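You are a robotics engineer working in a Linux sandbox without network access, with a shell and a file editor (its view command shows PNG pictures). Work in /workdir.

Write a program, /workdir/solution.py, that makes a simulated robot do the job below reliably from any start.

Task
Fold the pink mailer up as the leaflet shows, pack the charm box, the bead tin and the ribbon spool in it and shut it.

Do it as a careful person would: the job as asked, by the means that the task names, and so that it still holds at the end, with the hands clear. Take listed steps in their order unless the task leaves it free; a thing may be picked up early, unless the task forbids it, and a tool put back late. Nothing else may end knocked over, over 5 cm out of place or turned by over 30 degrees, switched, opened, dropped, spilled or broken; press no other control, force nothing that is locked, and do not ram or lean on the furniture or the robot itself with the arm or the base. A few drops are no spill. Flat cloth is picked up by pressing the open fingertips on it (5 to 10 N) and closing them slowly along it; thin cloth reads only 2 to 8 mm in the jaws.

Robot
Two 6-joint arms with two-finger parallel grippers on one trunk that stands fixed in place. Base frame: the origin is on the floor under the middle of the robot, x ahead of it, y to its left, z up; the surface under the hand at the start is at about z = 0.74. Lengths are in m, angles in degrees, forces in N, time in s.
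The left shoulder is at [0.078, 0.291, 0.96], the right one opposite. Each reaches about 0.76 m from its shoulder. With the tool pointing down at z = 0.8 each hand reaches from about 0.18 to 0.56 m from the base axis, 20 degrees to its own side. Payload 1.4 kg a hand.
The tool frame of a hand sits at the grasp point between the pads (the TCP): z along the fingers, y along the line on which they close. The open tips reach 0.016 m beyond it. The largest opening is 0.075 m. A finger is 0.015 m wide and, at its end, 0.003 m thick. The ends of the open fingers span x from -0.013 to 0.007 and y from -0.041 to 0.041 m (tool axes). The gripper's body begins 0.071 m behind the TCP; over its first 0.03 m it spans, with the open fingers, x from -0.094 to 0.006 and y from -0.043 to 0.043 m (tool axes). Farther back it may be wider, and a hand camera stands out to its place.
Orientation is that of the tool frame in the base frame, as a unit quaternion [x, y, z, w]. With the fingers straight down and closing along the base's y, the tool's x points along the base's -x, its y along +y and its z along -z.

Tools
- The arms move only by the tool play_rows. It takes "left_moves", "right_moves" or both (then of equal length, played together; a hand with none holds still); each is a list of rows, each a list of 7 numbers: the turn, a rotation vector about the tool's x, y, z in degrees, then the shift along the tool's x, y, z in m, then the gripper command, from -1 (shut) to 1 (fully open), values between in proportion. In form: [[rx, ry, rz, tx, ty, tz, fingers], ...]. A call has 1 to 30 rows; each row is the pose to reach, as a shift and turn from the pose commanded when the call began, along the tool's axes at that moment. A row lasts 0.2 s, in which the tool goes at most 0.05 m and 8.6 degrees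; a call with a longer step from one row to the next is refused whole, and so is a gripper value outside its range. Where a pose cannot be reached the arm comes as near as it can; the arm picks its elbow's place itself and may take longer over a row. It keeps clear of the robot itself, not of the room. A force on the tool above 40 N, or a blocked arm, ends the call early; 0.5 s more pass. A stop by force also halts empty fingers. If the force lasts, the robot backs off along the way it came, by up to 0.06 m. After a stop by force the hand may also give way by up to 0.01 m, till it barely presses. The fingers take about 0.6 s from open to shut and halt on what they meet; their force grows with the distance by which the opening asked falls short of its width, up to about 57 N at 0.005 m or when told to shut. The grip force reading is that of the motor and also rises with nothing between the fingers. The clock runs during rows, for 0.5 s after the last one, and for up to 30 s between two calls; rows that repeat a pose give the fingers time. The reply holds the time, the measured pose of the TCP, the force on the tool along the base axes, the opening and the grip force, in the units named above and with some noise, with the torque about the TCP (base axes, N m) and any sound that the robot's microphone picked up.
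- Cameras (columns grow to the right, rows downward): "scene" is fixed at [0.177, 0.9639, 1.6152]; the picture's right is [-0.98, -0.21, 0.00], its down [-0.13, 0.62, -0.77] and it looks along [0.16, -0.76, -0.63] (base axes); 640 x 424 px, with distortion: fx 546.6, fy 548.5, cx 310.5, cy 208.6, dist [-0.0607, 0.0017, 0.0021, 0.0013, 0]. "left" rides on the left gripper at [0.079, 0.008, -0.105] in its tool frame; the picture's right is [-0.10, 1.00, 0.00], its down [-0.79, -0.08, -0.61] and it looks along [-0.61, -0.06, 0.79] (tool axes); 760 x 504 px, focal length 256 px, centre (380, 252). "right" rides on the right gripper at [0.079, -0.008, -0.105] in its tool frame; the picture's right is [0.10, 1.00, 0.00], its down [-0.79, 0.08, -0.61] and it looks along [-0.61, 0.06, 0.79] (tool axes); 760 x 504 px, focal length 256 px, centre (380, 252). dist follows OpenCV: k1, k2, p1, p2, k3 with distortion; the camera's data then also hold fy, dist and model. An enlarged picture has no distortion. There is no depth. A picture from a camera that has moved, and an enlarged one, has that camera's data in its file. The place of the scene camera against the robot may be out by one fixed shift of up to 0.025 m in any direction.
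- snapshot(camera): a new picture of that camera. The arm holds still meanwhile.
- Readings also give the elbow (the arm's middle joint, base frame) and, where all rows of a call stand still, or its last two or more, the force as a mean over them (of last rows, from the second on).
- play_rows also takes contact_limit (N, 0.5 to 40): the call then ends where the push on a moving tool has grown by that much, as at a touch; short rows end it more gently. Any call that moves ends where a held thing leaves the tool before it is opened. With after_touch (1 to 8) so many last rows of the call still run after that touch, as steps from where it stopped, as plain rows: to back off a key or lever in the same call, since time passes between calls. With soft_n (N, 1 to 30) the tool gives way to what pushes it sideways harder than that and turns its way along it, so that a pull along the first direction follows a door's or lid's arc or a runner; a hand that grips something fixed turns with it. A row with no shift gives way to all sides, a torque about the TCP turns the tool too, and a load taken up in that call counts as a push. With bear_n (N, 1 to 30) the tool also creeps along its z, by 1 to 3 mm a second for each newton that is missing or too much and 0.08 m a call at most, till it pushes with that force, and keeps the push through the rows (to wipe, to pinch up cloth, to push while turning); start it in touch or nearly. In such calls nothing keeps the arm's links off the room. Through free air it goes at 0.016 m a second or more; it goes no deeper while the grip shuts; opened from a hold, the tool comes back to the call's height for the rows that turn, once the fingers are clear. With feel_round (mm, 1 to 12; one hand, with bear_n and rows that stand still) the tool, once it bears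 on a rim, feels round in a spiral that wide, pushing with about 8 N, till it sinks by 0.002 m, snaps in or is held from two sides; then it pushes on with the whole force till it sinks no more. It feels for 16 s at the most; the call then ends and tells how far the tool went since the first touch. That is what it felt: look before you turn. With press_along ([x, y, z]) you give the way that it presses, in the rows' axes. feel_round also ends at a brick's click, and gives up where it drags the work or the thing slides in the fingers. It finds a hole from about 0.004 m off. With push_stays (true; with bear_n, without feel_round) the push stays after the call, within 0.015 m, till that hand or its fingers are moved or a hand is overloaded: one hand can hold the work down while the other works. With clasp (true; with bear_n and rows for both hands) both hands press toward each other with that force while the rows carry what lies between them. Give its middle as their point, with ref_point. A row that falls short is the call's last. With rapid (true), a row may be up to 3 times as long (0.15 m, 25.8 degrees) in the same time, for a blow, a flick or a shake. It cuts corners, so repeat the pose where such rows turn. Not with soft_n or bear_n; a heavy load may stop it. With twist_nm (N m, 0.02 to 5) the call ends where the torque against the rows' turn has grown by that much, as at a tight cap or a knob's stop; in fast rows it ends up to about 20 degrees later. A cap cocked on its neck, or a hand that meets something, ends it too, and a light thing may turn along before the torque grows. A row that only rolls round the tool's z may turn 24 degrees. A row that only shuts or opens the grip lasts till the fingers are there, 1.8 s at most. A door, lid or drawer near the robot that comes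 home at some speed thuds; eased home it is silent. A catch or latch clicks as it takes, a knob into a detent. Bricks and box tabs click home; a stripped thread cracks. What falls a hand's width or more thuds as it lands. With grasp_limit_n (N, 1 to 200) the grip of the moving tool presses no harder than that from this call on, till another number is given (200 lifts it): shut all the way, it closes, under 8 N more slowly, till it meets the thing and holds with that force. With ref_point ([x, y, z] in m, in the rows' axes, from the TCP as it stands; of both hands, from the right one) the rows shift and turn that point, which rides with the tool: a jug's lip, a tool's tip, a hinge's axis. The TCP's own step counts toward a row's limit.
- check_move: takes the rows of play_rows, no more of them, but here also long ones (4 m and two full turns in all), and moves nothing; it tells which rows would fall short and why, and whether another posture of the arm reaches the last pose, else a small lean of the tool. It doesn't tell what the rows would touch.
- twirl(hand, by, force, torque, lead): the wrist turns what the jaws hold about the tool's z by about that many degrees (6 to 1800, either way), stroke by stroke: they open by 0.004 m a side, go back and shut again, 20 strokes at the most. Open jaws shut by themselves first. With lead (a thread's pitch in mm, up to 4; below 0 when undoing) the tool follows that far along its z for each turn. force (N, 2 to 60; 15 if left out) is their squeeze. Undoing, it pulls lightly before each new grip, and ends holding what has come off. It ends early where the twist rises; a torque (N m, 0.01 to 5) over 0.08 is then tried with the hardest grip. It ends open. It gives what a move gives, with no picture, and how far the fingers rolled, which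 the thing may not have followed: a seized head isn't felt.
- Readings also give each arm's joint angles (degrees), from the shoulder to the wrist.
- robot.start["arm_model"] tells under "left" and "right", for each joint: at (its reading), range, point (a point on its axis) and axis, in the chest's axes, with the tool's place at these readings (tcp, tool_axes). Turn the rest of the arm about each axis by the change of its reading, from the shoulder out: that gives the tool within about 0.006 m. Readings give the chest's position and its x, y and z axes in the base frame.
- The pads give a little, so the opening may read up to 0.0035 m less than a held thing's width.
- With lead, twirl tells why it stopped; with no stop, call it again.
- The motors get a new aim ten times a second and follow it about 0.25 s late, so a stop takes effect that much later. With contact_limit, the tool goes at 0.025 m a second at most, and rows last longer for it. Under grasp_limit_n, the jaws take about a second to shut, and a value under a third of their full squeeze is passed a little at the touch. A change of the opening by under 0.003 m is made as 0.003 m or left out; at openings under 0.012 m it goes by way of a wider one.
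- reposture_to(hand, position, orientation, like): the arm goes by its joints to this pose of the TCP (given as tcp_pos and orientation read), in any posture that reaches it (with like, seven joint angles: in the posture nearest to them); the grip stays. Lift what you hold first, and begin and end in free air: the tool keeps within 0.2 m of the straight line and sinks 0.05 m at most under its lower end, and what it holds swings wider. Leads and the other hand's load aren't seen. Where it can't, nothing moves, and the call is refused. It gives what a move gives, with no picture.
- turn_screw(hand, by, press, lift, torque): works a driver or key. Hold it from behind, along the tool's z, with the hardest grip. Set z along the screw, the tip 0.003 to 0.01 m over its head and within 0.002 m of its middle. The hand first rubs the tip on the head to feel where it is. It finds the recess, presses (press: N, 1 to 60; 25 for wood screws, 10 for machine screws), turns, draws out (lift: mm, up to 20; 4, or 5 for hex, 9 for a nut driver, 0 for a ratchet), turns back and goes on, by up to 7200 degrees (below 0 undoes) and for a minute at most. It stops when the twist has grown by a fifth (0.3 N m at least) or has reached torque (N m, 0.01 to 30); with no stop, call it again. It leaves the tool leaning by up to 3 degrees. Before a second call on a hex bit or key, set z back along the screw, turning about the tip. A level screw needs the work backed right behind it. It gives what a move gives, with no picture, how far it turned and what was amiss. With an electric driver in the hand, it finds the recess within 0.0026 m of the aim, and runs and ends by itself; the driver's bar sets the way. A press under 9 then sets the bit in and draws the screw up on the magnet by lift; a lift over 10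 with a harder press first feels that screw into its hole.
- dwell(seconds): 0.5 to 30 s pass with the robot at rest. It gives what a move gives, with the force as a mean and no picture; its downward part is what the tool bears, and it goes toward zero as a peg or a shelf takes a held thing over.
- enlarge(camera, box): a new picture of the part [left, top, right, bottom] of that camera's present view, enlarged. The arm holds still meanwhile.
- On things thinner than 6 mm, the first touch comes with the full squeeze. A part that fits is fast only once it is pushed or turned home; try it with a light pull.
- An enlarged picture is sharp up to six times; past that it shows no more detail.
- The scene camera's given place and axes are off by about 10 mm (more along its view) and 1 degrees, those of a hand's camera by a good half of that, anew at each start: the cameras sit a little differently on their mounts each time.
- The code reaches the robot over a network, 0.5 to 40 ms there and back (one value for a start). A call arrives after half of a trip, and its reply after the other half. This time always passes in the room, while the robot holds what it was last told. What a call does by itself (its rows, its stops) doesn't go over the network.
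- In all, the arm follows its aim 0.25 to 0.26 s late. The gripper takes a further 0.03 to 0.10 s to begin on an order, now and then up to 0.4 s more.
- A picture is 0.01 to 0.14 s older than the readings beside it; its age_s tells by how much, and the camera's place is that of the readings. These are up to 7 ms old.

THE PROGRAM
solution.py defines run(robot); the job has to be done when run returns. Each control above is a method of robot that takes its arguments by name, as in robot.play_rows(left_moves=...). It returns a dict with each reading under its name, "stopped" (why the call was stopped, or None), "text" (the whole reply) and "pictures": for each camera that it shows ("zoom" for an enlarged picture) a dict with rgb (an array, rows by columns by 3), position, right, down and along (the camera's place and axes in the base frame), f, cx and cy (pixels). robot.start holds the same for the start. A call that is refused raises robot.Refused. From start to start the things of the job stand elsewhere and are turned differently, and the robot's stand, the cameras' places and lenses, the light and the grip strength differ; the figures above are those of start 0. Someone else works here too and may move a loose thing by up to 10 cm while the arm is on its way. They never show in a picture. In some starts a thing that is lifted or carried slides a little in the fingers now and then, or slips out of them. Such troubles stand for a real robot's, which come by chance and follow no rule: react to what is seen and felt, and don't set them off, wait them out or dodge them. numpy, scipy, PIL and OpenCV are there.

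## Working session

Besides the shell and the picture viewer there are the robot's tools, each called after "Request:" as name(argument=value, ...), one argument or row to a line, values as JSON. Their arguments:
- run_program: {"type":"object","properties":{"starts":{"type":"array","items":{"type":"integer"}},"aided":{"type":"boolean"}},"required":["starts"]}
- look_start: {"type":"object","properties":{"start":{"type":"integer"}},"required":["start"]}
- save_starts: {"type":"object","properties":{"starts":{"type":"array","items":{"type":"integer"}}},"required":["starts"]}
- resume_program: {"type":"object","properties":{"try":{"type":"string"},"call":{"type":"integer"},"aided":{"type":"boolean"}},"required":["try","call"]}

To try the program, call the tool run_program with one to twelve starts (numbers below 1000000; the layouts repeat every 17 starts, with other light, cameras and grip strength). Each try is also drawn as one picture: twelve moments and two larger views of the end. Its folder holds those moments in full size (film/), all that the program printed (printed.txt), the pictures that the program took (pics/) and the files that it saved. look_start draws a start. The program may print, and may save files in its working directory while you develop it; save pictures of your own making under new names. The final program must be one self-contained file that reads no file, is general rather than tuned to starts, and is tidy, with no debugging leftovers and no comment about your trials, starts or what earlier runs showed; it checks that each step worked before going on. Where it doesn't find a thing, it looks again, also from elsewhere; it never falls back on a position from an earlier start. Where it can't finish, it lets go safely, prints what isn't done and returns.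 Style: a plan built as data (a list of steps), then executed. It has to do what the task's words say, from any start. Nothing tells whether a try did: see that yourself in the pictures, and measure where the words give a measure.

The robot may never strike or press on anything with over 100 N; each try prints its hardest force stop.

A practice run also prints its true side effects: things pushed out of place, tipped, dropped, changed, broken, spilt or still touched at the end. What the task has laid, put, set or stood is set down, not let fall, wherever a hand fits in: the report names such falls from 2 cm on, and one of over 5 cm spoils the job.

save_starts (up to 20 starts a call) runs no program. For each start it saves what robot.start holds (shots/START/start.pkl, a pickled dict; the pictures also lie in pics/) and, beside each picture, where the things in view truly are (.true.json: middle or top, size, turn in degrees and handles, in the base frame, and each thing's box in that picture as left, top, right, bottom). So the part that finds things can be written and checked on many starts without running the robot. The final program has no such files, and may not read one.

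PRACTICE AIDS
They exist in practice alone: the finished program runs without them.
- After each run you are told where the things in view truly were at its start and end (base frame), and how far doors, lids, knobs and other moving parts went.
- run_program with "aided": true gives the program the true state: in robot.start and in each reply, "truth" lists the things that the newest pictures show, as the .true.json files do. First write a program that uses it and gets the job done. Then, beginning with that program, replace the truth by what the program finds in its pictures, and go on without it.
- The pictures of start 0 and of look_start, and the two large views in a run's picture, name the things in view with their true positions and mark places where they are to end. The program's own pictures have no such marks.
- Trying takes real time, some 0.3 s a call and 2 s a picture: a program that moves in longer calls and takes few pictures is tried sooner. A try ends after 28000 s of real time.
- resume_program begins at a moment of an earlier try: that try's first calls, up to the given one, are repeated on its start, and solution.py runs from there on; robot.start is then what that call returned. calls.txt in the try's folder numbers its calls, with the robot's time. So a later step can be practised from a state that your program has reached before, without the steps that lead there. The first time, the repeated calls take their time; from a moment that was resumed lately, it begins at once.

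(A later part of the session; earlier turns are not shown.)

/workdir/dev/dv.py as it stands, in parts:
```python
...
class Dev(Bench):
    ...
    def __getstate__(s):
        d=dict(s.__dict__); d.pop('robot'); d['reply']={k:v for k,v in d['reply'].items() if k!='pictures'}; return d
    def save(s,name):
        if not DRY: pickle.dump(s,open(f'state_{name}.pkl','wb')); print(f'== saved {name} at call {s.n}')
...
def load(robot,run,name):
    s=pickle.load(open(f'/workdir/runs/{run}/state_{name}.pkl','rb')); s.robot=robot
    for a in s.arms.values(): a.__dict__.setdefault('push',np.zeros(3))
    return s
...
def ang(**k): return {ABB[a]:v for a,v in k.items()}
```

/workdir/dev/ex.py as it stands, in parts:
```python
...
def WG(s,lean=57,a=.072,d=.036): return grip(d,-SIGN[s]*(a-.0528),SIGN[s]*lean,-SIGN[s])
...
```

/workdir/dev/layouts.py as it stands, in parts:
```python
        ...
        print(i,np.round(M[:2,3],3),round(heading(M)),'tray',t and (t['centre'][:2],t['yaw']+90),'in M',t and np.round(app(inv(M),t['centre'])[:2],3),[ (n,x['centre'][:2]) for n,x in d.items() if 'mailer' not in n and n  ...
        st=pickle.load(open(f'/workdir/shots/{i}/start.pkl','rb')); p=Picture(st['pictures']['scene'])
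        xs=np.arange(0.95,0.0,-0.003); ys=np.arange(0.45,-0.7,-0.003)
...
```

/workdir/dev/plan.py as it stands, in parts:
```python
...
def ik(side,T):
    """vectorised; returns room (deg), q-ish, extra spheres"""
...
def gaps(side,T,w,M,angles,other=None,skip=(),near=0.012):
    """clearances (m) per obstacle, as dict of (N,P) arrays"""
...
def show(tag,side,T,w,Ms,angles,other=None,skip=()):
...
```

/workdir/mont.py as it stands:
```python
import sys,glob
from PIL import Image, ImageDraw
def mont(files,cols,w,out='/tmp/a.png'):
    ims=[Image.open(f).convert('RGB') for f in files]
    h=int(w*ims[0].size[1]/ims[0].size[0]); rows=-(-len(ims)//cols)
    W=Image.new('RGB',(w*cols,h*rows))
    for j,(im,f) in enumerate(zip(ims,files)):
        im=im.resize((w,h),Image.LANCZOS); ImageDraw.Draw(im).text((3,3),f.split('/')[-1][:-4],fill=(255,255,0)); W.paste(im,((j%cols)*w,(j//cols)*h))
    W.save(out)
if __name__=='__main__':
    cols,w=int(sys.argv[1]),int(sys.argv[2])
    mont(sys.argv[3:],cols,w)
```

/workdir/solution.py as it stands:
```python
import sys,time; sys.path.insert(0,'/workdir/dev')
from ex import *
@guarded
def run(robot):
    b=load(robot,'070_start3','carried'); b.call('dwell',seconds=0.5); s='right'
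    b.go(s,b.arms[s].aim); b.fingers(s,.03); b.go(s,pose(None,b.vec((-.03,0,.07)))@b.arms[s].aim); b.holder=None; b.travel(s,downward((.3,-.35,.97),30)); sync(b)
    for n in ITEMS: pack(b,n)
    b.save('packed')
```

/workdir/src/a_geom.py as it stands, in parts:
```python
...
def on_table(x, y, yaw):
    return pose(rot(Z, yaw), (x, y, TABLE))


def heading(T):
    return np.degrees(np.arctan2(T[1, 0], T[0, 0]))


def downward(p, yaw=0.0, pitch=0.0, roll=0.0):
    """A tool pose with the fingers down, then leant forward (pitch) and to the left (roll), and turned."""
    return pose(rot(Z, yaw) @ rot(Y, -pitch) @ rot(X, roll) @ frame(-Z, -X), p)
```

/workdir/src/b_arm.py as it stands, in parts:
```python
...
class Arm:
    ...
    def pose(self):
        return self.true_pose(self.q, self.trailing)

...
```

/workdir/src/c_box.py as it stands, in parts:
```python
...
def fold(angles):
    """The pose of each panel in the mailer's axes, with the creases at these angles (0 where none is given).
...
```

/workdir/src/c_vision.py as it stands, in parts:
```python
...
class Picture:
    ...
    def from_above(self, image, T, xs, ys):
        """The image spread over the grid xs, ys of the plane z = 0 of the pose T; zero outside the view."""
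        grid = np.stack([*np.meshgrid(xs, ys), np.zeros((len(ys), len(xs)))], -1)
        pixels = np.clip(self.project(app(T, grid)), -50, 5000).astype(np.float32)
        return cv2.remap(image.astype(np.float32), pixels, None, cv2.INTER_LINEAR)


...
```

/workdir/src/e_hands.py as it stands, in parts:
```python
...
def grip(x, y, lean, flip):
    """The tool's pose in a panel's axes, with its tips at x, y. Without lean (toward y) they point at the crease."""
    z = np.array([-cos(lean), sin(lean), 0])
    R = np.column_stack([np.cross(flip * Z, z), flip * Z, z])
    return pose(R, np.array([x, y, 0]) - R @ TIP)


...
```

```bash
cd /workdir; cat > /tmp/s3.py <<'E'
import sys; sys.path.insert(0,'/workdir/dev')
from plan import *
A=ang(FW=90,BW=90,LFE=90,RFE=90,LBE=90,RBE=90,LOW=90,ROW=90,LWT=90,RWT=90,LIW=90,RIW=90,LID=-18)
for x,y,h in ((.355,-.065,0),(.355,-.065,-20),(.33,-.065,0),(.355,-.09,0),(.355,-.125,0),(.355,-.125,-20),(.355,-.125,20),(.38,-.125,0)):
  M=on_table(x,y,h); print(x,y,h)
  for v,w in((-.05,.064),(-.025,.064),(0,.056),(.036,.056),(.054,.058)):
    o=[]
    for lean in range(0,50,5):
        R=downward((0,0,0),0,lean)[:3,:3]; G=pose(R,np.array([0,0,.007])-R@TIP)
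        T=np.array([pose(rot(Z,-90),(.0,v,.003+z))@G for z in(0,.04,.075)])
        g,far,room,q=gaps('left',T,w,M,A,None,('floor',)); gap=min(d.min() for n,d in g.items() if n!='table')
        if room.min()>3 and gap>0: o.append(f'{lean}:r{room.min():.0f}g{gap*1000:.0f}')
    print('   ',v,' '.join(o))
E
python3 /tmp/s3.py; python3 mont.py 2 700 runs/077_start3/pics/*_left.png
```

```text
0.355 -0.065 0
    -0.05 15:r18g1 20:r29g1
    -0.025 5:r6g2 10:r19g2 15:r29g1 20:r38g1
    0 0:r8g6 5:r20g6 10:r30g6 15:r38g5 20:r45g4 25:r52g4 30:r55g3 35:r51g2 40:r47g1 45:r43g1
    0.036 0:r21g6 5:r28g6 10:r35g6 15:r42g5 20:r48g4 25:r54g4 30:r54g3 35:r50g2
    0.054 0:r24g5 5:r31g5 10:r37g5 15:r43g4 20:r49g3
0.355 -0.065 -20
    -0.05 15:r22g1 20:r29g1
    -0.025 0:r4g2 5:r15g2 10:r23g2 15:r29g1 20:r35g1
    0 0:r16g6 5:r22g6 10:r27g6 15:r32g5 20:r37g4 25:r41g4 30:r45g3 35:r43g2 40:r38g1 45:r33g1
    0.036 0:r22g6 5:r26g6 10:r30g6 15:r34g5 20:r38g4 25:r41g4 30:r45g3 35:r42g2
    0.054 0:r24g5 5:r28g5 10:r32g5 15:r35g4 20:r38g3
0.33 -0.065 0
    -0.05 15:r27g1 20:r36g1
    -0.025 5:r17g2 10:r27g2 15:r36g1 20:r44g1
    0 0:r17g6 5:r26g6 10:r34g6 15:r41g5 20:r48g4 25:r55g4 30:r56g3 35:r52g2 40:r49g1 45:r45g1
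    0.036 0:r25g6 5:r32g6 10:r38g6 15:r44g5 20:r51g4 25:r57g4 30:r55g3 35:r51g2
    0.054 0:r27g5 5:r34g5 10:r40g5 15:r46g4 20:r52g3
0.355 -0.09 0
    -0.05 20:r17g1
    -0.025 10:r4g2 15:r18g1 20:r29g1
    0 5:r6g6 10:r19g6 15:r29g5 20:r38g4 25:r45g4 30:r52g3 35:r52g2 40:r49g1 45:r45g1
    0.036 0:r15g6 5:r24g6 10:r32g6 15:r39g5 20:r46g4 25:r53g4 30:r54g3 35:r51g2
    0.054 0:r20g5 5:r27g5 10:r34g5 15:r41g4 20:r47g3
0.355 -0.125 0
    -0.05 
    -0.025 20:r12g1
    0 15:r13g5 20:r25g4 25:r34g4 30:r42g3 35:r50g2 40:r50g1 45:r47g1
    0.036 5:r6g6 10:r20g6 15:r30g5 20:r38g4 25:r46g4 30:r52g3 35:r52g2
    0.054 0:r4g5 5:r17g5 10:r28g5 15:r36g4 20:r44g3
0.355 -0.125 -20
    -0.05 
    -0.025 20:r8g1
    0 15:r8g5 20:r17g4 25:r25g4 30:r31g3 35:r37g2 40:r40g1 45:r35g1
    0.036 10:r13g6 15:r21g5 20:r27g4 25:r33g4 30:r38g3 35:r42g2
    0.054 5:r11g5 10:r19g5 15:r26g4 20:r31g3
0.355 -0.125 20
    -0.05 
    -0.025 20:r14g1
    0 15:r15g5 20:r28g4 25:r39g4 30:r48g3 35:r56g2 40:r63g1 45:r62g1
    0.036 5:r8g6 10:r23g6 15:r34g5 20:r44g4 25:r52g4 30:r60g3 35:r65g2
    0.054 0:r5g5 5:r20g5 10:r32g5 15:r42g4 20:r50g3
0.38 -0.125 0
    -0.05 
    -0.025 
    0 20:r15g4 25:r26g4 30:r35g3 35:r43g2 40:r49g1 45:r45g1
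    0.036 10:r9g6 15:r21g5 20:r30g4 25:r39g4 30:r46g3 35:r51g2
    0.054 5:r6g5 10:r18g5 15:r28g4 20:r36g3
```

View /tmp/a.png

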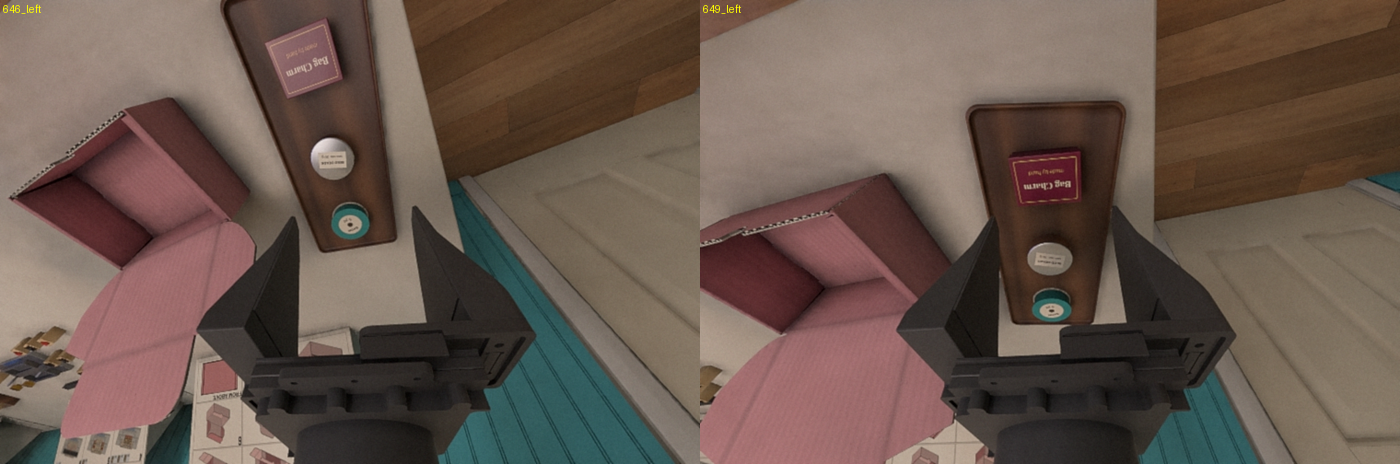

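```bash
cd /workdir; tail -n +4 runs/037_start3/solution.py | head -22; grep -v '^ *!' runs/037_start3/log.txt | head -8 | cut -c1-150; echo; grep -v '^ *!' runs/039_start3/log.txt | head -5| cut -c1-150; echo;  cut -c1-150 runs/045_start3/log.txt; python3 - <<'E'
import sys; sys.path.insert(0,'/workdir/dev')
from dv import *
for r,n in (('037_start3','rheld'),('045_start3','tipped'),('045_start3','fw'),('045_start3','bw')):
    b=load(None,r,n); print(n,b.M[:2,3].round(3),round(heading(b.M)))
E
```

```text
    quiet(); b=load(robot,'024_start3','held'); b.call('dwell',seconds=0.5); M=sync(b)
    b.unhold('left',0.1); b.go('left',b.hand((-.13,.1,.12),(.1,-.26,-.96),Y))
    b.hold('right',(.105,-.015,.003),(.08,.2,-.98),(-.5,-.87,0),22); sync(b); b.rep('right','held'); b.save('rheld')
    n=-X; w=.05; E=np.array([-.1208,.055,0]); HL=b.arms['right'].aim
    t,l,N=6,18,6
    z=(-Z*cos(t)-n*sin(t))*cos(l)-Y*sin(l); sg=np.sign(frame(z,Y)[:,1]@n); at=(.0,sg*w/2,.016)
    H=lambda p,t=6:b.hand(p,(-Z*cos(t)-n*sin(t))*cos(l)-Y*sin(l),Y,at)
    both=lambda T,f,F=22,**k:b.move({'left':T,'right':HL},{'left':b.vec(f),'right':b.vec(-F*Z-0.5*np.array(f)*(1,1,0))},**k)
    arc=lambda a,r,v:np.array([.059-r*cos(a),v,r*sin(a)])
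    for N,A,tt in ((8,40,0),(9.5,40,0),(9.5,30,0)):
        b.go('left',[H(E+.015*n+.1*Z,15),H(E+.007*n+.006*Z)],linger=1,opening=w)
        b.go('left',[H(E+.006*n)]*2,[0*Z,-2*Z],step=.01)
        b.go('left',H(E),b.vec(-3*n-2*Z),step=.01)
        both(H(E),-N*n-4*Z); b.rep('left','edge',at)
        As=np.linspace(0,A,6)[1:]
        both([H(arc(a,.178,E[1]),6+tt*a) for a in As],[rot(Y,a)@(-N*n+2*min(a/16,1)*Z) for a in As],step=.025); b.rep('left',f'N{N}',at)
        both([H(arc(A*.5,.179,E[1])),H(arc(A*.5,.2,E[1]))],[rot(Y,A*.5)@(-N*n*.4),0*Z],step=.015); b.rep('left','free',at)
        if b.angs()['BW']>6: break
    else: return
    b.save('pried')
    zl,xl=(.6,-.3,-.74),(.3,.95,0); S=lambda p:b.hand(p,zl,xl); v=.055
    b.go('left',[S((-.15,v,.05)),S((-.135,v,.028))],opening=0,linger=1); b.go('left',S((-.10,v,.016)),step=.015); b.rep('left','under')
144 held    r [ 99.6 -19.1  -0.5] aim+ [4 5 3] F [ -0.4  -0.6 -23.7] felt [  0.1   0.3 -20.4] w0.0 | box [3 7 2] 1 0 
== saved rheld at call 144
152 edge    l [-119.    56.1    1. ] aim+ [-2 -1 -1] F [ 7.  -0.2 -3.7] felt [ 7.5 -0.3 -3.8] w50.4 | box [3 7 2] 1 0 

153 edge    l [-119.4   55.     0.5] aim+ [-2  0 -1] F [ 8.  -1.1 -4. ] felt [ 7.2 -0.2 -3.9] w50.4 | box [3 8 2] 1 0 
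155 N7.5    l [-51.   58.7 142. ] aim+ [16 -4  9] F [ 7.1 -0.6 -4.4] felt [ 7.1 -0.1 -3.8] w50.1 | box [24  9 47] 0 49 BW=49 FW=7
157 free    l [-115.9   55.5   95.1] aim+ [0 0 2] F [-2.   1.5  0.6] felt [-0.   0.1  0.3] w49.8 | box [ 6  9 18] 0 16 BW=16
== saved pried at call 157
161 under   l [-115.7   59.6   12. ] aim+ [26  0 18] F [ 5.5 -0.9 -1.5] felt [ 6.2 -0.6 -3.4] w0.0 | box [4 8 9] 0 8 BW=8 LOW=2 ROW=2

160 pivot   r [101.9 -18.1   0.3] aim+ [3 3 3] F [  1.   -0.4 -21.5] felt [  0.6   0.8 -20.6] w0.0 | box [ 6  9 18] 0 16 BW=16
164 under   l [-100.4   62.5   12.2] aim+ [ 2 -2  4] F [ 1.3 -0.9 -0.4] felt [0.  0.1 0.4] w0.0 | box [ 7  8 18] 0 16 BW=16 ROW=2
166 28 0.6  l [-90.5  61.2  59.3] aim+ [-3 -1 -3] F [-0.4  1.8  1.3] felt [-0.  -0.1  0.7] w0.0 | box [10  9 27] 0 26 BW=25 ROW=2
168 38 0.6  l [-75.1  62.1  91.7] aim+ [ 1 -2  1] F [0.7 1.  0.3] felt [-0.3  0.2  1. ] w0.0 | box [14  9 36] 0 35 BW=35 FW=2 ROW=2
170 46 2.0  l [-56.3  60.7 110.5] aim+ [ 4 -1  7] F [ 2.2 -0.7  0.7] felt [ 2.3 -0.7  0.5] w0.0 | box [20  9 43] 0 44 BW=43 FW=2 ROW=2
172 58 1.7  l [-29.8  59.6 136. ] aim+ [-1  0 -1] F [1.6 0.1 2.5] felt [ 1.3 -0.2  1.2] w0.0 | box [31  9 51] 0 57 BW=56 FW=3 ROW=2
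174 70 0.0  l [ -0.3  59.  154.7] aim+ [ 0  1 -4] F [ 0.8 -0.2  0.7] felt [-0.6  0.6  1.3] w0.0 | box [42  8 57] 0 69 BW=69 FW=3 ROW=2
176 80 1.6  l [ 28.8  57.  157.6] aim+ [3 3 3] F [ 1.5 -0.6  0.2] felt [ 1.7 -0.3 -0.6] w0.0 | box [52  8 60] 0 79 BW=79 FW=3
178 92 1.4  l [ 59.   57.9 164.4] aim+ [ 1  2 -2] F [ 1.7 -0.8  0.2] felt [1.4 0.1 0. ] w0.0 | box [63  8 60] 0 90 BW=90 FW=3
180 102 1.8 l [ 86.8  58.  162.1] aim+ [ 1  2 -2] F [ 2.5  0.1 -0.3] felt [ 1.7 -0.  -0.5] w0.0 | box [73  8 60] 0 100 BW=99 FW=3 LOW=2 ROW=2
181 top     l [ 87.   58.  162.3] aim+ [ 1  2 -2] F [ 2.5 -0.3 -0.1] felt [ 1.5  0.  -0.4] w0.0 | box [73  8 60] 0 100 BW=100 FW=3 LOW=2 ROW=2
185 back    l [-111.4  179.3  227.7] aim+ [0 1 1] F [0.3 0.9 1.1] felt [-2.3  0.6  0.4] w0.0 | box [26  9 48] 0 51 BW=51
187 free    r [101.5 -16.1 161.4] aim+ [ 1 -1  1] F [1.5 0.2 1.4] felt [-0.   0.1 -1. ] w0.0 | box [23  7 46] 1 48 BW=48
== saved tipped at call 189
200 pinch   r [-42.8  55.2 112.1] aim+ [ 1 -1  2] F [ 0.2  0.4 -0.4] felt [-0.7 -0.7  0.7] w2.2 | box [23  7 46] 1 48 BW=47
202 down    r [-70.   52.2  30.3] aim+ [-1  3  2] F [-0.1  0.5 -1.5] felt [-0.1  0.6 -4.5] w2.2 | box [2 4 2] 1 0 BW=44 FW=66
204 100     r [-52.1  51.8  32.3] aim+ [-1  3  2] F [ 0.2 -0.3 -3.2] felt [-0.2 -0.7 -1.7] w2.2 | box [2 4 2] 1 0 BW=44 FW=98
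206 140     r [-31.9  52.9  21.3] aim+ [-2  2  1] F [ 0.2  2.1 -7.4] felt [-0.6  0.2 -5.9] w2.2 | box [2 4 1] 0 0 BW=44 FW=138 LFE=-3 RFE=-3
208 148     r [-27.8  58.5  18.9] aim+ [-3 -4  0] F [  1.4   3.8 -13.2] felt [-0.1  0.2 -6.2] w2.8 | box [2 9 2] 0 0 BW=44 FW=144 LFE=-11 RFE=-11
209 held    r [-27.2  58.4  17. ] aim+ [-4 -3  2] F [ -0.2   0.8 -10.1] felt [-0.6  0.1 -7.4] w2.2 | box [2 9 1] 0 0 BW=44 FW=146 LFE=-24 RFE=-24
218 free    r [-63.3  20.7  95. ] aim+ [-2  1  1] F [ 0.4 -1.3  0.1] felt [-0.1 -0.2  0.6] w40.3 | box [3 5 2] 0 0 BW=44 FW=85 LFE=-10 RFE=-10
== saved fw at call 218
228 hold    l [-65.3  58.4  29. ] aim+ [2 1 4] F [-1.9 -1.5 -8.1] felt [ 0.2 -0.  -9.9] w2.2 | box [-2  6  2] 1 0 BW=44 FW=80 LFE=-10 RFE=-10
234 lid     r [162.9 -65.  102.1] aim+ [-1  0 -1] F [-1.1  0.4 -0.1] felt [ 0.2 -0.   0.2] w2.2 | box [-2  6  2] 1 0 BW=44 FW=80 LFE=-10 RFE=-10
== saved lidpinch at call 234
236 55      r [140.5 -67.1 118.8] aim+ [1 2 0] F [-2.1 -2.5  0.7] felt [-3.6  0.7 -2.6] w2.2 | box [-4  6  2] 1 0 BW=55 FW=80 LFE=-10 RFE=-10
238 70      r [107.  -66.7 135.1] aim+ [1 2 1] F [-3.1  1.2 -1.6] felt [-3.5  1.2 -5.1] w2.2 | box [-3  7  2] 1 0 BW=70 FW=80 LFE=-10 RFE=-10
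240 85      r [ 70.2 -67.8 142.6] aim+ [1 3 1] F [-2.6 -0.  -1.6] felt [-2.7  0.9 -5.3] w2.2 | box [-3  7  2] 1 0 BW=84 FW=80 LFE=-10 RFE=-10
242 100     r [ 31.1 -68.5 140.2] aim+ [3 3 2] F [-0.9  2.4 -3.5] felt [-2.1  0.3 -5.2] w2.2 | box [-3  7  1] 1 0 BW=100 FW=80 LFE=-10
244 115     r [ 18.3 -68.9 136.4] aim+ [0 4 1] F [ -0.5   4.2 -12.4] felt [ -2.6   1.8 -11.3] w2.2 | box [-3  7  1] 1 0 BW=110 FW=80 LFE=-10 LID=-8 RF
246 130     r [  5.  -68.9 129.4] aim+ [ 0  4 -1] F [  0.5   1.  -14.3] felt [ -1.4   3.6 -16.2] w2.2 | box [-3  7  1] 1 0 BW=124 FW=80 LFE=-10 LID=-2
248 146     r [ -6.4 -70.1 116.8] aim+ [-1  5 -1] F [  1.5   1.5 -18.7] felt [ -0.4   4.4 -21.1] w2.2 | box [-3  7  1] 1 0 BW=138 FW=80 LBE=-3 LFE=-10
249 held    r [ -9.6 -70.4 112. ] aim+ [2 5 4] F [  2.1   3.1 -15.5] felt [ -0.    2.3 -17.7] w2.2 | box [-3  7  1] 1 0 BW=146 FW=80 LBE=-23 LFE=-10 L
252 back    r [ 90.4 -66.3 138.7] aim+ [3 1 0] F [-0.2 -0.4  0.9] felt [ 0.3  0.2 -0.1] w2.2 | box [-3  7  2] 1 0 BW=89 FW=80 LBE=-9 LFE=-10 LID=-21 R
258 free    r [ 117.7 -109.7  200.1] aim+ [1 1 1] F [ 0.4 -0.6  1.1] felt [-0.6  0.5 -1.3] w40.0 | box [-3  7  2] 1 0 BW=82 FW=80 LBE=-9 LFE=-10 LID=-
== saved bw at call 259
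rheld [0.375 -0.194] -25
tipped [0.377 -0.192] -26
fw [0.391 -0.125] -65
bw [0.39 -0.124] -66
```

```bash
cd /workdir; cut -c1-165 runs/051_start3/log.txt | grep -v '^ *!' | head -36 | cut -c5-; echo; cut -c1-175 runs/069_start3/log.txt | grep -v tab | cut -c5- | head -42
```

```text
hold    l [-65.1  60.1  31. ] aim+ [-1  0  2] F [ -0.6   0.2 -10.5] felt [  0.2  -0.2 -10.1] w2.2 | box [5 6 2] 1 0 BW=71 FW=83 LBE=-9 LFE=-10 LID=-23 RFE=-10
aved lhold at call 323
RBE     r [  95.4 -125.    19.1] aim+ [2 2 1] F [-1.8  0.4  0.8] felt [-0.   0.5 -0.4] w0.0 | box [5 6 2] 1 0 BW=71 FW=83 LBE=-9 LFE=-10 RBE=-9
RBE60   r [  29.9 -113.6   20.2] aim+ [ 0 -4  0] F [-1.5  1.5  1.5] felt [-0.6  0.1  0.5] w0.0 | box [5 6 2] 1 0 BW=86 FW=83 RBE=62
RBE140  r [ 31.9 -64.   20.8] aim+ [ 0  1 -1] F [0.7 1.5 0.9] felt [ 1.3  1.2 -0.9] w0.0 | box [5 6 2] 1 0 BW=75 FW=83 RBE=133
RBE170  r [ 55.3 -55.9  23.6] aim+ [-5  5 -4] F [2.1 0.7 0.1] felt [ 2.4  2.1 -2.2] w0.0 | box [5 6 2] 1 0 BW=66 FW=83 RBE=165
rest    r [  24.8 -146.1   88.6] aim+ [ 0 -1  1] F [ 0.6 -0.7  0.6] felt [ 0.  -0.5  0.5] w0.0 | box [5 6 2] 1 0 FW=82 LBE=-9 LFE=-10 RBE=97 RFE=-10
RFE     r [ -92.3 -124.6   23.3] aim+ [ 0  2 -1] F [0.6 0.1 0.7] felt [ 0.7  1.3 -1.5] w0.0 | box [5 5 2] 1 0 FW=82 LBE=-9 LFE=-10 RBE=97 RFE=-10
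RFE60   r [ -30.2 -119.1   25.9] aim+ [1 2 1] F [2.2 0.7 1. ] felt [ 1.1  2.7 -1.4] w0.0 | box [8 7 2] 3 0 FW=82 RFE=51
RFE140  r [-33.7 -64.   31.5] aim+ [3 1 0] F [-0.9  0.9 -0.3] felt [-0.8  1.5 -0.7] w0.0 | box [8 7 2] 3 0 BW=66 FW=82 RFE=148
RFE165  r [-49.  -53.8  31. ] aim+ [3 2 1] F [-1.4  1.3 -1.4] felt [-1.7  2.1 -1.6] w0.0 | box [8 7 2] 2 0 BW=66 FW=82 RFE=172
rest    r [ -23.1 -147.3  101.8] aim+ [-1  0 -2] F [ 0.  -0.1  0.4] felt [ 0.4  0.3 -0.7] w0.0 | box [7 7 2] 2 0 FW=82 LBE=-9 LFE=-10 RBE=97 RFE=101
hold    r [-63.8 -63.6  31.5] aim+ [2 4 2] F [ 0.2  2.3 -9.2] felt [  0.5   1.1 -12.1] w2.2 | box [6 5 1] 1 0 BW=66 FW=83 LFE=-10 LID=-23 RBE=97 RFE=99
aved rhold at call 369
LBE     l [100.1 124.2  22.4] aim+ [ 0 -1 -2] F [ 1.6 -0.7 -0.7] felt [ 0.   0.1 -0.2] w0.0 | box [6 5 1] 1 0 BW=66 FW=84 LBE=-9 RBE=97 RFE=99
LBE60   l [ 32.5 116.1  20.9] aim+ [-2  1 -1] F [-2.5  0.2  0.5] felt [-0.5 -0.7  0.3] w0.0 | box [6 5 2] 1 0 FW=84 LBE=56
LBE140  l [35.8 62.7 22.1] aim+ [-3  1 -2] F [ 1.3 -1.2 -0.4] felt [-1.1  2.2  2.7] w0.0 | box [6 5 1] 1 0 BW=72 FW=84 LBE=136
LBE170  l [58.1 54.8 19. ] aim+ [-6 -4  1] F [ 1.6 -0.5 -1.8] felt [-0.2  1.1  1.1] w0.0 | box [6 5 1] 1 0 BW=65 FW=84 LBE=172
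rest    l [ 24.6 147.3  88.4] aim+ [0 0 1] F [-0.5  0.9  1.5] felt [ 0.1 -0.7 -0.6] w0.0 | box [6 5 1] 0 0 FW=84 LBE=101 LFE=-10 RBE=97 RFE=99
LFE     l [-89.7 122.9  19.9] aim+ [-2  0  2] F [-0.7 -1.1 -0.4] felt [-1.4  3.   3.3] w0.0 | box [6 5 1] 0 0 FW=84 LBE=101 LFE=-10 RBE=97 RFE=99
LFE60   l [-31.9 115.6  25.8] aim+ [4 2 1] F [ 1.1 -1.7 -1.5] felt [0.4 0.2 1. ] w0.0 | box [7 5 1] 0 0 FW=84 LFE=55
LFE140  l [-31.6  64.9  30.9] aim+ [ 1 -2  1] F [-0.3 -1.9  0. ] felt [-0.9 -0.6 -0.5] w0.0 | box [7 5 1] 0 0 BW=65 FW=84 LFE=138
LFE165  l [-51.1  53.4  28.8] aim+ [ 6 -1  3] F [-0.1 -1.  -0.9] felt [-1.  -0.1  0.1] w0.0 | box [7 5 1] 0 0 BW=65 FW=84 LFE=171
rest    l [-24.6 147.8  98.9] aim+ [1 0 1] F [-1.   1.3  0.5] felt [ 0.  -0.2 -0. ] w0.0 | box [7 5 1] 0 0 FW=84 LBE=101 LFE=101 RBE=97 RFE=99
aved ears at call 395
behind  l [132.  120.7  68.7] aim+ [-3 -2 -1] F [ 1.4 -1.  -0.7] felt [ 0.  -0.6 -0.6] w0.0 | box [6 5 1] 1 0 FW=84 LBE=101 LID=-23 RBE=97 RFE=99
pushed  l [ 67.  120.8  93.4] aim+ [-1 -2  5] F [-0.7 -0.2  0.2] felt [-0.7 -0.5 -0.3] w0.0 | box [6 5 4] 1 2 FW=86 LBE=101 LFE=101 LLW=3 RBE=97 RFE=99
free    l [ 97.  166.6  86.3] aim+ [2 2 3] F [-1.6  0.8  0.6] felt [0.2 0.3 0.4] w0.0 | box [6 5 2] 1 0 BW=81 FW=84 LBE=101 RBE=97 RFE=99
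aved backup at call 404
lifted  r [-59.  -63.3  55.3] aim+ [0 1 0] F [ 0.4 -0.9  0.3] felt [ 0.  -0.   1.9] w2.2 | box [ 4  7 18] 1 10 BW=79 FW=81 RBE=97 RFE=99 ROW=3
under   l [  3.2 204.    5. ] aim+ [-3 -6  3] F [ 1.  -1.9 -0.7] felt [ 0.4 -2.7 -1.6] w0.0 | box [ 5  3 17] 0 10 FW=81 LFE=101 RBE=97 RFE=99 ROW=2
down    r [-60.3 -64.4  31.5] aim+ [2 4 2] F [ -0.3   2.8 -10.9] felt [  0.    1.1 -11.2] w2.2 | box [4 4 2] 0 0 FW=92 LBE=101 LFE=101 LIW=4 LOW=9 LWT=5 RBE=97 R
up30    l [  3.2 183.6  44.3] aim+ [-3  0 -2] F [ 0.6 -1.9  1.1] felt [-0.1 -0.7  0.4] w0.0 | box [4 4 2] 0 0 BW=78 FW=92 LBE=101 LFE=101 LIW=10 LOW=23 LWT=11 RB
up60    l [  1.9 150.8  83. ] aim+ [-2  0 -1] F [-0.4 -0.5  2.1] felt [-0.1 -1.1  0.1] w0.0 | box [4 4 2] 0 0 FW=92 LBE=101 LFE=101 LIW=6 LOW=52 LWT=7 RBE=97 RFE
up88    l [  1.1 105.1  99.6] aim+ [-1  1  0] F [ 0.9 -2.3 -1.2] felt [-0.2 -0.5  0.6] w0.0 | box [4 4 1] 0 0 FW=92 LBE=101 LFE=101 LIW=5 LOW=81 LWT=6 RBE=97 RFE
aved raised at call 422

! 485 heard: click, click
wallholdr [-2.4 -90.2 30.8] aim+ [2 0 -1] felt [0.4 0.1 -7.3] w9.0 | box [5 5 2] 1 0 BW=91 FW=88 LBE=101 LFE=101 LID=-19 RFE=90 RIW=100 ROW=90 RWT=81
parked  r [-1.7 -90.2 30.8] aim+ [2 0 -1] felt [0.6 0.2 -7.7] w9.0 | box [6 5 2] 1 0 BW=91 FW=88 LBE=101 LFE=101 LID=-19 RFE=90 RIW=100 ROW=90 RWT=81
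aved right_done at call 503
lifted  r [-1.2 -94.7 34.3] aim+ [1 0 -1] felt [0.8 0.5 -1.8] w9.0 | box [6 4 18] 1 9 BW=91 FW=88 RFE=90 RIW=100 ROW=90 RWT=81
under   l [1.6 210.9 8.1] aim+ [-2 0 -1] felt [-0.7 1.9 1.5] w0.0 | box [6 3 18] 1 9 BW=91 FW=88 RFE=90 RIW=100 ROW=90 RWT=81
down    r [-1.1 -92.5 31] aim+ [1 2 -1] felt [0.8 0.4 -7.9] w9.0 | box [8 3 2] 0 0 BW=91 FW=88 LIW=3 LOW=6 LWT=3 LID=-19 RFE=90 RIW=100 ROW=90 RWT=81
up60    l [3.7 149.7 83.3] aim+ [-4 1 -2] felt [-0.5 -0.5 0.6] w0.0 | box [8 1 2] 0 0 FW=88 LBE=101 LFE=101 LIW=6 LOW=51 LWT=7 RFE=90 RIW=100 ROW=90 RWT=81
up88    l [2.1 104.2 100.2] aim+ [-2 1 -1] felt [-0.1 -0.8 0.4] w0.0 | box [8 1 2] 0 0 FW=88 LBE=101 LFE=101 LIW=5 LOW=80 LWT=6 RFE=90 RIW=100 ROW=90 RWT=81
aved raised at call 519
open    l [-2.4 102.5 93.2] aim+ [2 8 -7] felt [0.1 0.2 0.7] w33.9 | box [5 5 2] 1 0 FW=88 LBE=101 LFE=101 LIW=4 LOW=84 LWT=5
12,8    l [-2.7 82.4 88.7] aim+ [3 6 -3] felt [0.3 -3.3 -2] w33.9 | box [5 5 2] 1 0 FW=88 LBE=101 LFE=101 LIW=11 LOW=91 LWT=15
36,12   l [-3.1 73.3 81.4] aim+ [3 7 -1] felt [0.1 -2.7 -4.8] w34.2 | box [5 5 2] 1 0 FW=88 LBE=101 LFE=101 LIW=12 LOW=91 LWT=37
62,15   l [-3.6 67.4 66.8] aim+ [4 7 5] felt [-1.1 0.3 -4.4] w34.2 | box [5 5 1] 1 0 FW=88 LBE=101 LFE=101 LIW=11 LOW=90 LWT=71
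85,20   l [-4 71.6 56.4] aim+ [4 2 7] felt [-0.1 -1 -8.8] w34.2 | box [5 5 1] 1 0 FW=88 LBE=101 LFE=101 LIW=12 LOW=86 LWT=93
eased   l [-2.5 64.7 70.6] aim+ [2 4 0] felt [0.2 -0.6 -0.6] w33.9 | box [5 5 2] 1 0 FW=88 LBE=101 LFE=101 LIW=5 LOW=91 LWT=73
wide    l [-3.9 53.9 64] aim+ [-3 1 2] felt [-0.7 -1.1 -0.5] w45.9 | box [5 5 1] 1 0 BW=91 FW=88 LBE=101 LFE=101 LIW=6 LOW=91 LWT=83
z44     l [-4.5 53.7 45.1] aim+ [-2 1 -4] felt [-0.1 -1.7 -4.9] w45.9 | box [5 5 1] 1 0 BW=91 FW=88 LBE=101 LFE=100 LIW=21 LOW=91 LWT=94
z30     l [-7.5 56.8 21.3] aim+ [1 2 6] felt [-0.6 -0.3 -3] w38.1 | box [5 5 1] 1 0 BW=91 FW=88 LBE=96 LFE=94 LIW=46 LOW=90 LWT=99
z16     l [-5.6 58.3 13] aim+ [-1 1 0] felt [-0.1 -0.1 -2.7] w38.1 | box [5 5 1] 1 0 BW=91 FW=88 LBE=95 LFE=94 LIW=51 LOW=90 LWT=99
aved rolled at call 539
low     l [1.5 77.6 13.7] aim+ [-2 0 2] felt [-0.4 -0.1 0.4] w33.3 | box [5 5 1] 1 0 BW=91 FW=88 LBE=94 LFE=93 LIW=56 LOW=90 LWT=99
! 543 stopped in row 3 (left hand): the held thing left the tool; the commanded pose is now the measured one
! 554 heard: click, click
down    l [-0.1 88.2 12.1] aim+ [0 2 2] felt [-0.8 0.8 -3.1] w9.5 | box [6 4 1] 1 0 BW=91 FW=89 LBE=90 LFE=90 LIW=100 LOW=90 LWT=81
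free    l [-2.6 90 92.3] aim+ [2 -1 0] felt [0 -0 0.4] w39.5 | box [6 4 1] 1 0 FW=89 LBE=90 LFE=90 LIW=99 LOW=90 LWT=81 RFE=90 RIW=99 ROW=90 RWT=81
aved left_done at call 560
```

```bash
cd /workdir; cat > /tmp/ab.py <<'E'
import sys; sys.path.insert(0,'/workdir/dev')
from dv import *
from PIL import Image
out=[]
for i in map(int,sys.argv[1:]):
    st=pickle.load(open(f'/workdir/shots/{i}/start.pkl','rb')); xs=np.arange(.1,.8,.002); ys=np.arange(-.65,.35,.002)
    P=[Picture(st['pictures'][k]) for k in('left','right','scene')]
    I=np.array([p.from_above(p.rgb,on_table(0,0,0),xs,ys) for p in P]); w=I.sum(-1).argmax(0); im=np.take_along_axis(I,w[None,...,None],0)[0].astype(np.uint8).copy()
    for x in np.arange(.1,.8,.1): cv2.line(im,(int((x-.1)/.002),0),(int((x-.1)/.002),499),(0,90,255),1)
    for y in np.arange(-.6,.35,.1): cv2.line(im,(0,int((y+.65)/.002)),(349,int((y+.65)/.002)),(255,255,0) if abs(y)<.01 else (0,90,255),1)
    im=im[::-1].copy(); cv2.putText(im,str(i),(5,20),0,.7,(255,255,0),2); out.append(im)
Image.fromarray(np.hstack(out)).save('/tmp/a.png')
E
python3 /tmp/ab.py 4 15 14 5
```

```text
(no output)
```

View /tmp/a.png

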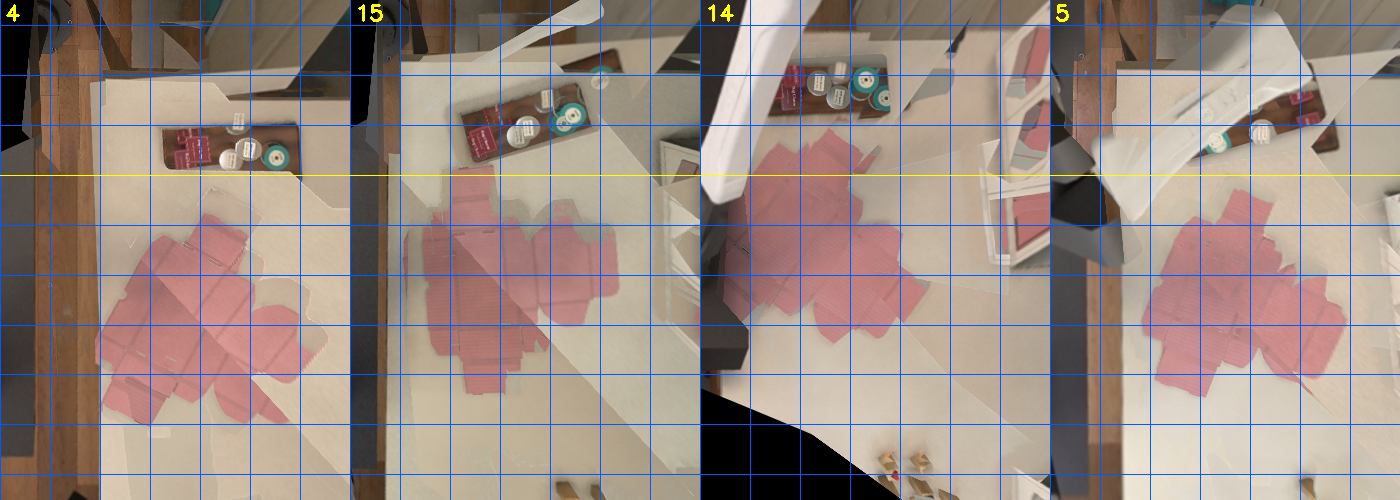

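```bash
cd /workdir; cat > /tmp/s4.py <<'E'
import sys; sys.path.insert(0,'/workdir/dev')
from plan import *
from ex import WG
P=fold(ang(FW=83,BW=82))['front wall']
for dy in (0,-.06):
  Ms=[on_table(.39,-.125+dy,-65),on_table(.385,-.17+dy,-45),on_table(.37,-.195+dy,-22),on_table(.36,-.195+dy,0)]
  for lean in (0,15,27):
    for fl in (1,-1): print(dy,'left FW',lean,fl,[int(ik('left',(M@P@grip(.032,-.06,lean,fl))[None])[0][0]) for M in Ms])
  for lean,y in ((0,0),(-27,.06)): print(dy,'right FW',lean,[int(ik('right',(M@P@grip(.032,y,lean,-1))[None])[0][0]) for M in Ms])
for y in (-.195,-.24,-.267):
  M=on_table(.36,y,0)
  for bw,l in ((65,-23),(80,-21),(91,-18)):
    A=ang(FW=90,BW=bw,LID=l,LBE=98,RBE=98,LFE=98,RFE=98); T=fold(A)['left lid wing']@grip(-.012,0,20,-1); show(f'lid{y} {bw}','left',T,.04,[M],A,skip=('lid','left lid wing')) 
for y in (-.065,-.095,-.125):
  for h in (0,-10,-20):
    o=[]
    for x in (.335,.355,.375): o.append([int(ik(s,(on_table(x,y,h)@fold(ang(BW=90,LID=l))[s+' lid wing']@WG(s))[None])[0][0]) for s in SIDES for l in(-20,0)])
    for x in (.46,.48,.5): o.append([int(min(ik(s,(on_table(x,y,h)@fold(ang(BW=90,LID=l,LLW=92,RLW=92))[s+' lid wing']@WG(s))[None])[0][0] for l in(5,25,44))) for s in SIDES])
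    print(y,h,o)
E
python3 /tmp/s4.py
```

```text
0 left FW 0 1 [10, 32, 18, 1]
0 left FW 0 -1 [27, 28, -3, -33]
0 left FW 15 1 [4, 32, 40, 39]
0 left FW 15 -1 [5, 33, 1, -29]
0 left FW 27 1 [-2, 27, 51, 58]
0 left FW 27 -1 [-30, 29, 4, -27]
0 right FW 0 [37, 49, 49, 37]
0 right FW -27 [38, 22, 17, 26]
-0.06 left FW 0 1 [15, -4, -30, -30]
-0.06 left FW 0 -1 [-1, 10, -7, -36]
-0.06 left FW 15 1 [6, 8, 12, 8]
-0.06 left FW 15 -1 [-30, 11, -3, -33]
-0.06 left FW 27 1 [-30, 12, 31, 37]
-0.06 left FW 27 -1 [-30, 7, -1, -31]
-0.06 right FW 0 [43, 54, 41, 30]
-0.06 right FW -27 [28, 16, 19, 10]
lid-0.195 65z[-0.25 -0.94 -0.23] x[-0.7 0.34 -0.63] room [3] q [76 44 17 -72 -5] 
lid-0.195 80z[-0.18 -0.94 -0.29] x[-0.48 0.34 -0.81] room [11] q [58 72 1 -64 6] 
lid-0.195 91z[-0.1 -0.94 -0.33] x[-0.27 0.34 -0.9] room [18] q [48 90 -10 -57 14] 
lid-0.24 65z[-0.25 -0.94 -0.23] x[-0.7 0.34 -0.63] room [-12] q [87 23 20 -69 -13] 
lid-0.24 80z[-0.18 -0.94 -0.29] x[-0.48 0.34 -0.81] room [14] q [63 62 1 -61 1] 
lid-0.24 91z[-0.1 -0.94 -0.33] x[-0.27 0.34 -0.9] room [21] q [53 81 -10 -54 10] 
lid-0.267 65z[-0.25 -0.94 -0.23] x[-0.7 0.34 -0.63] room [-30] q [91 14 21 -67 -16] 
lid-0.267 80z[-0.18 -0.94 -0.29] x[-0.48 0.34 -0.81] room [16] q [68 54 2 -59 -2] 
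lid-0.267 91z[-0.1 -0.94 -0.33] x[-0.27 0.34 -0.9] room [23] q [56 74 -9 -52 8] 
-0.065 0 [[15, 46, 7, 37], [9, 45, 3, 35], [2, 42, -1, 33], [22, 9], [25, 11], [27, 13]]
-0.065 -10 [[-7, 37, 18, 43], [-30, 33, 15, 43], [-30, 30, 12, 43], [22, 18], [24, 19], [26, 20]]
-0.065 -20 [[-30, 25, 29, 46], [-30, 20, 27, 46], [-30, 15, 24, 46], [18, 9], [21, 11], [23, 13]]
-0.095 0 [[15, 47, 4, 32], [9, 45, 0, 32], [-8, 42, -4, 30], [20, 4], [22, 7], [24, 10]]
-0.095 -10 [[-30, 37, 15, 42], [-30, 34, 12, 41], [-30, 30, 9, 39], [27, 12], [28, 14], [30, 16]]
-0.095 -20 [[-30, 24, 24, 44], [-30, 20, 23, 44], [-30, 9, 20, 44], [22, 12], [24, 15], [26, 17]]
-0.125 0 [[15, 48, 2, 26], [2, 45, -1, 26], [-30, 42, -6, 26], [18, 0], [20, 3], [21, 7]]
-0.125 -10 [[-30, 37, 11, 36], [-30, 33, 8, 37], [-30, 26, 5, 36], [31, 6], [29, 9], [21, 11]]
-0.125 -20 [[-30, 23, 20, 43], [-30, 12, 19, 43], [-30, -4, 16, 43], [26, 16], [27, 19], [19, 21]]
```

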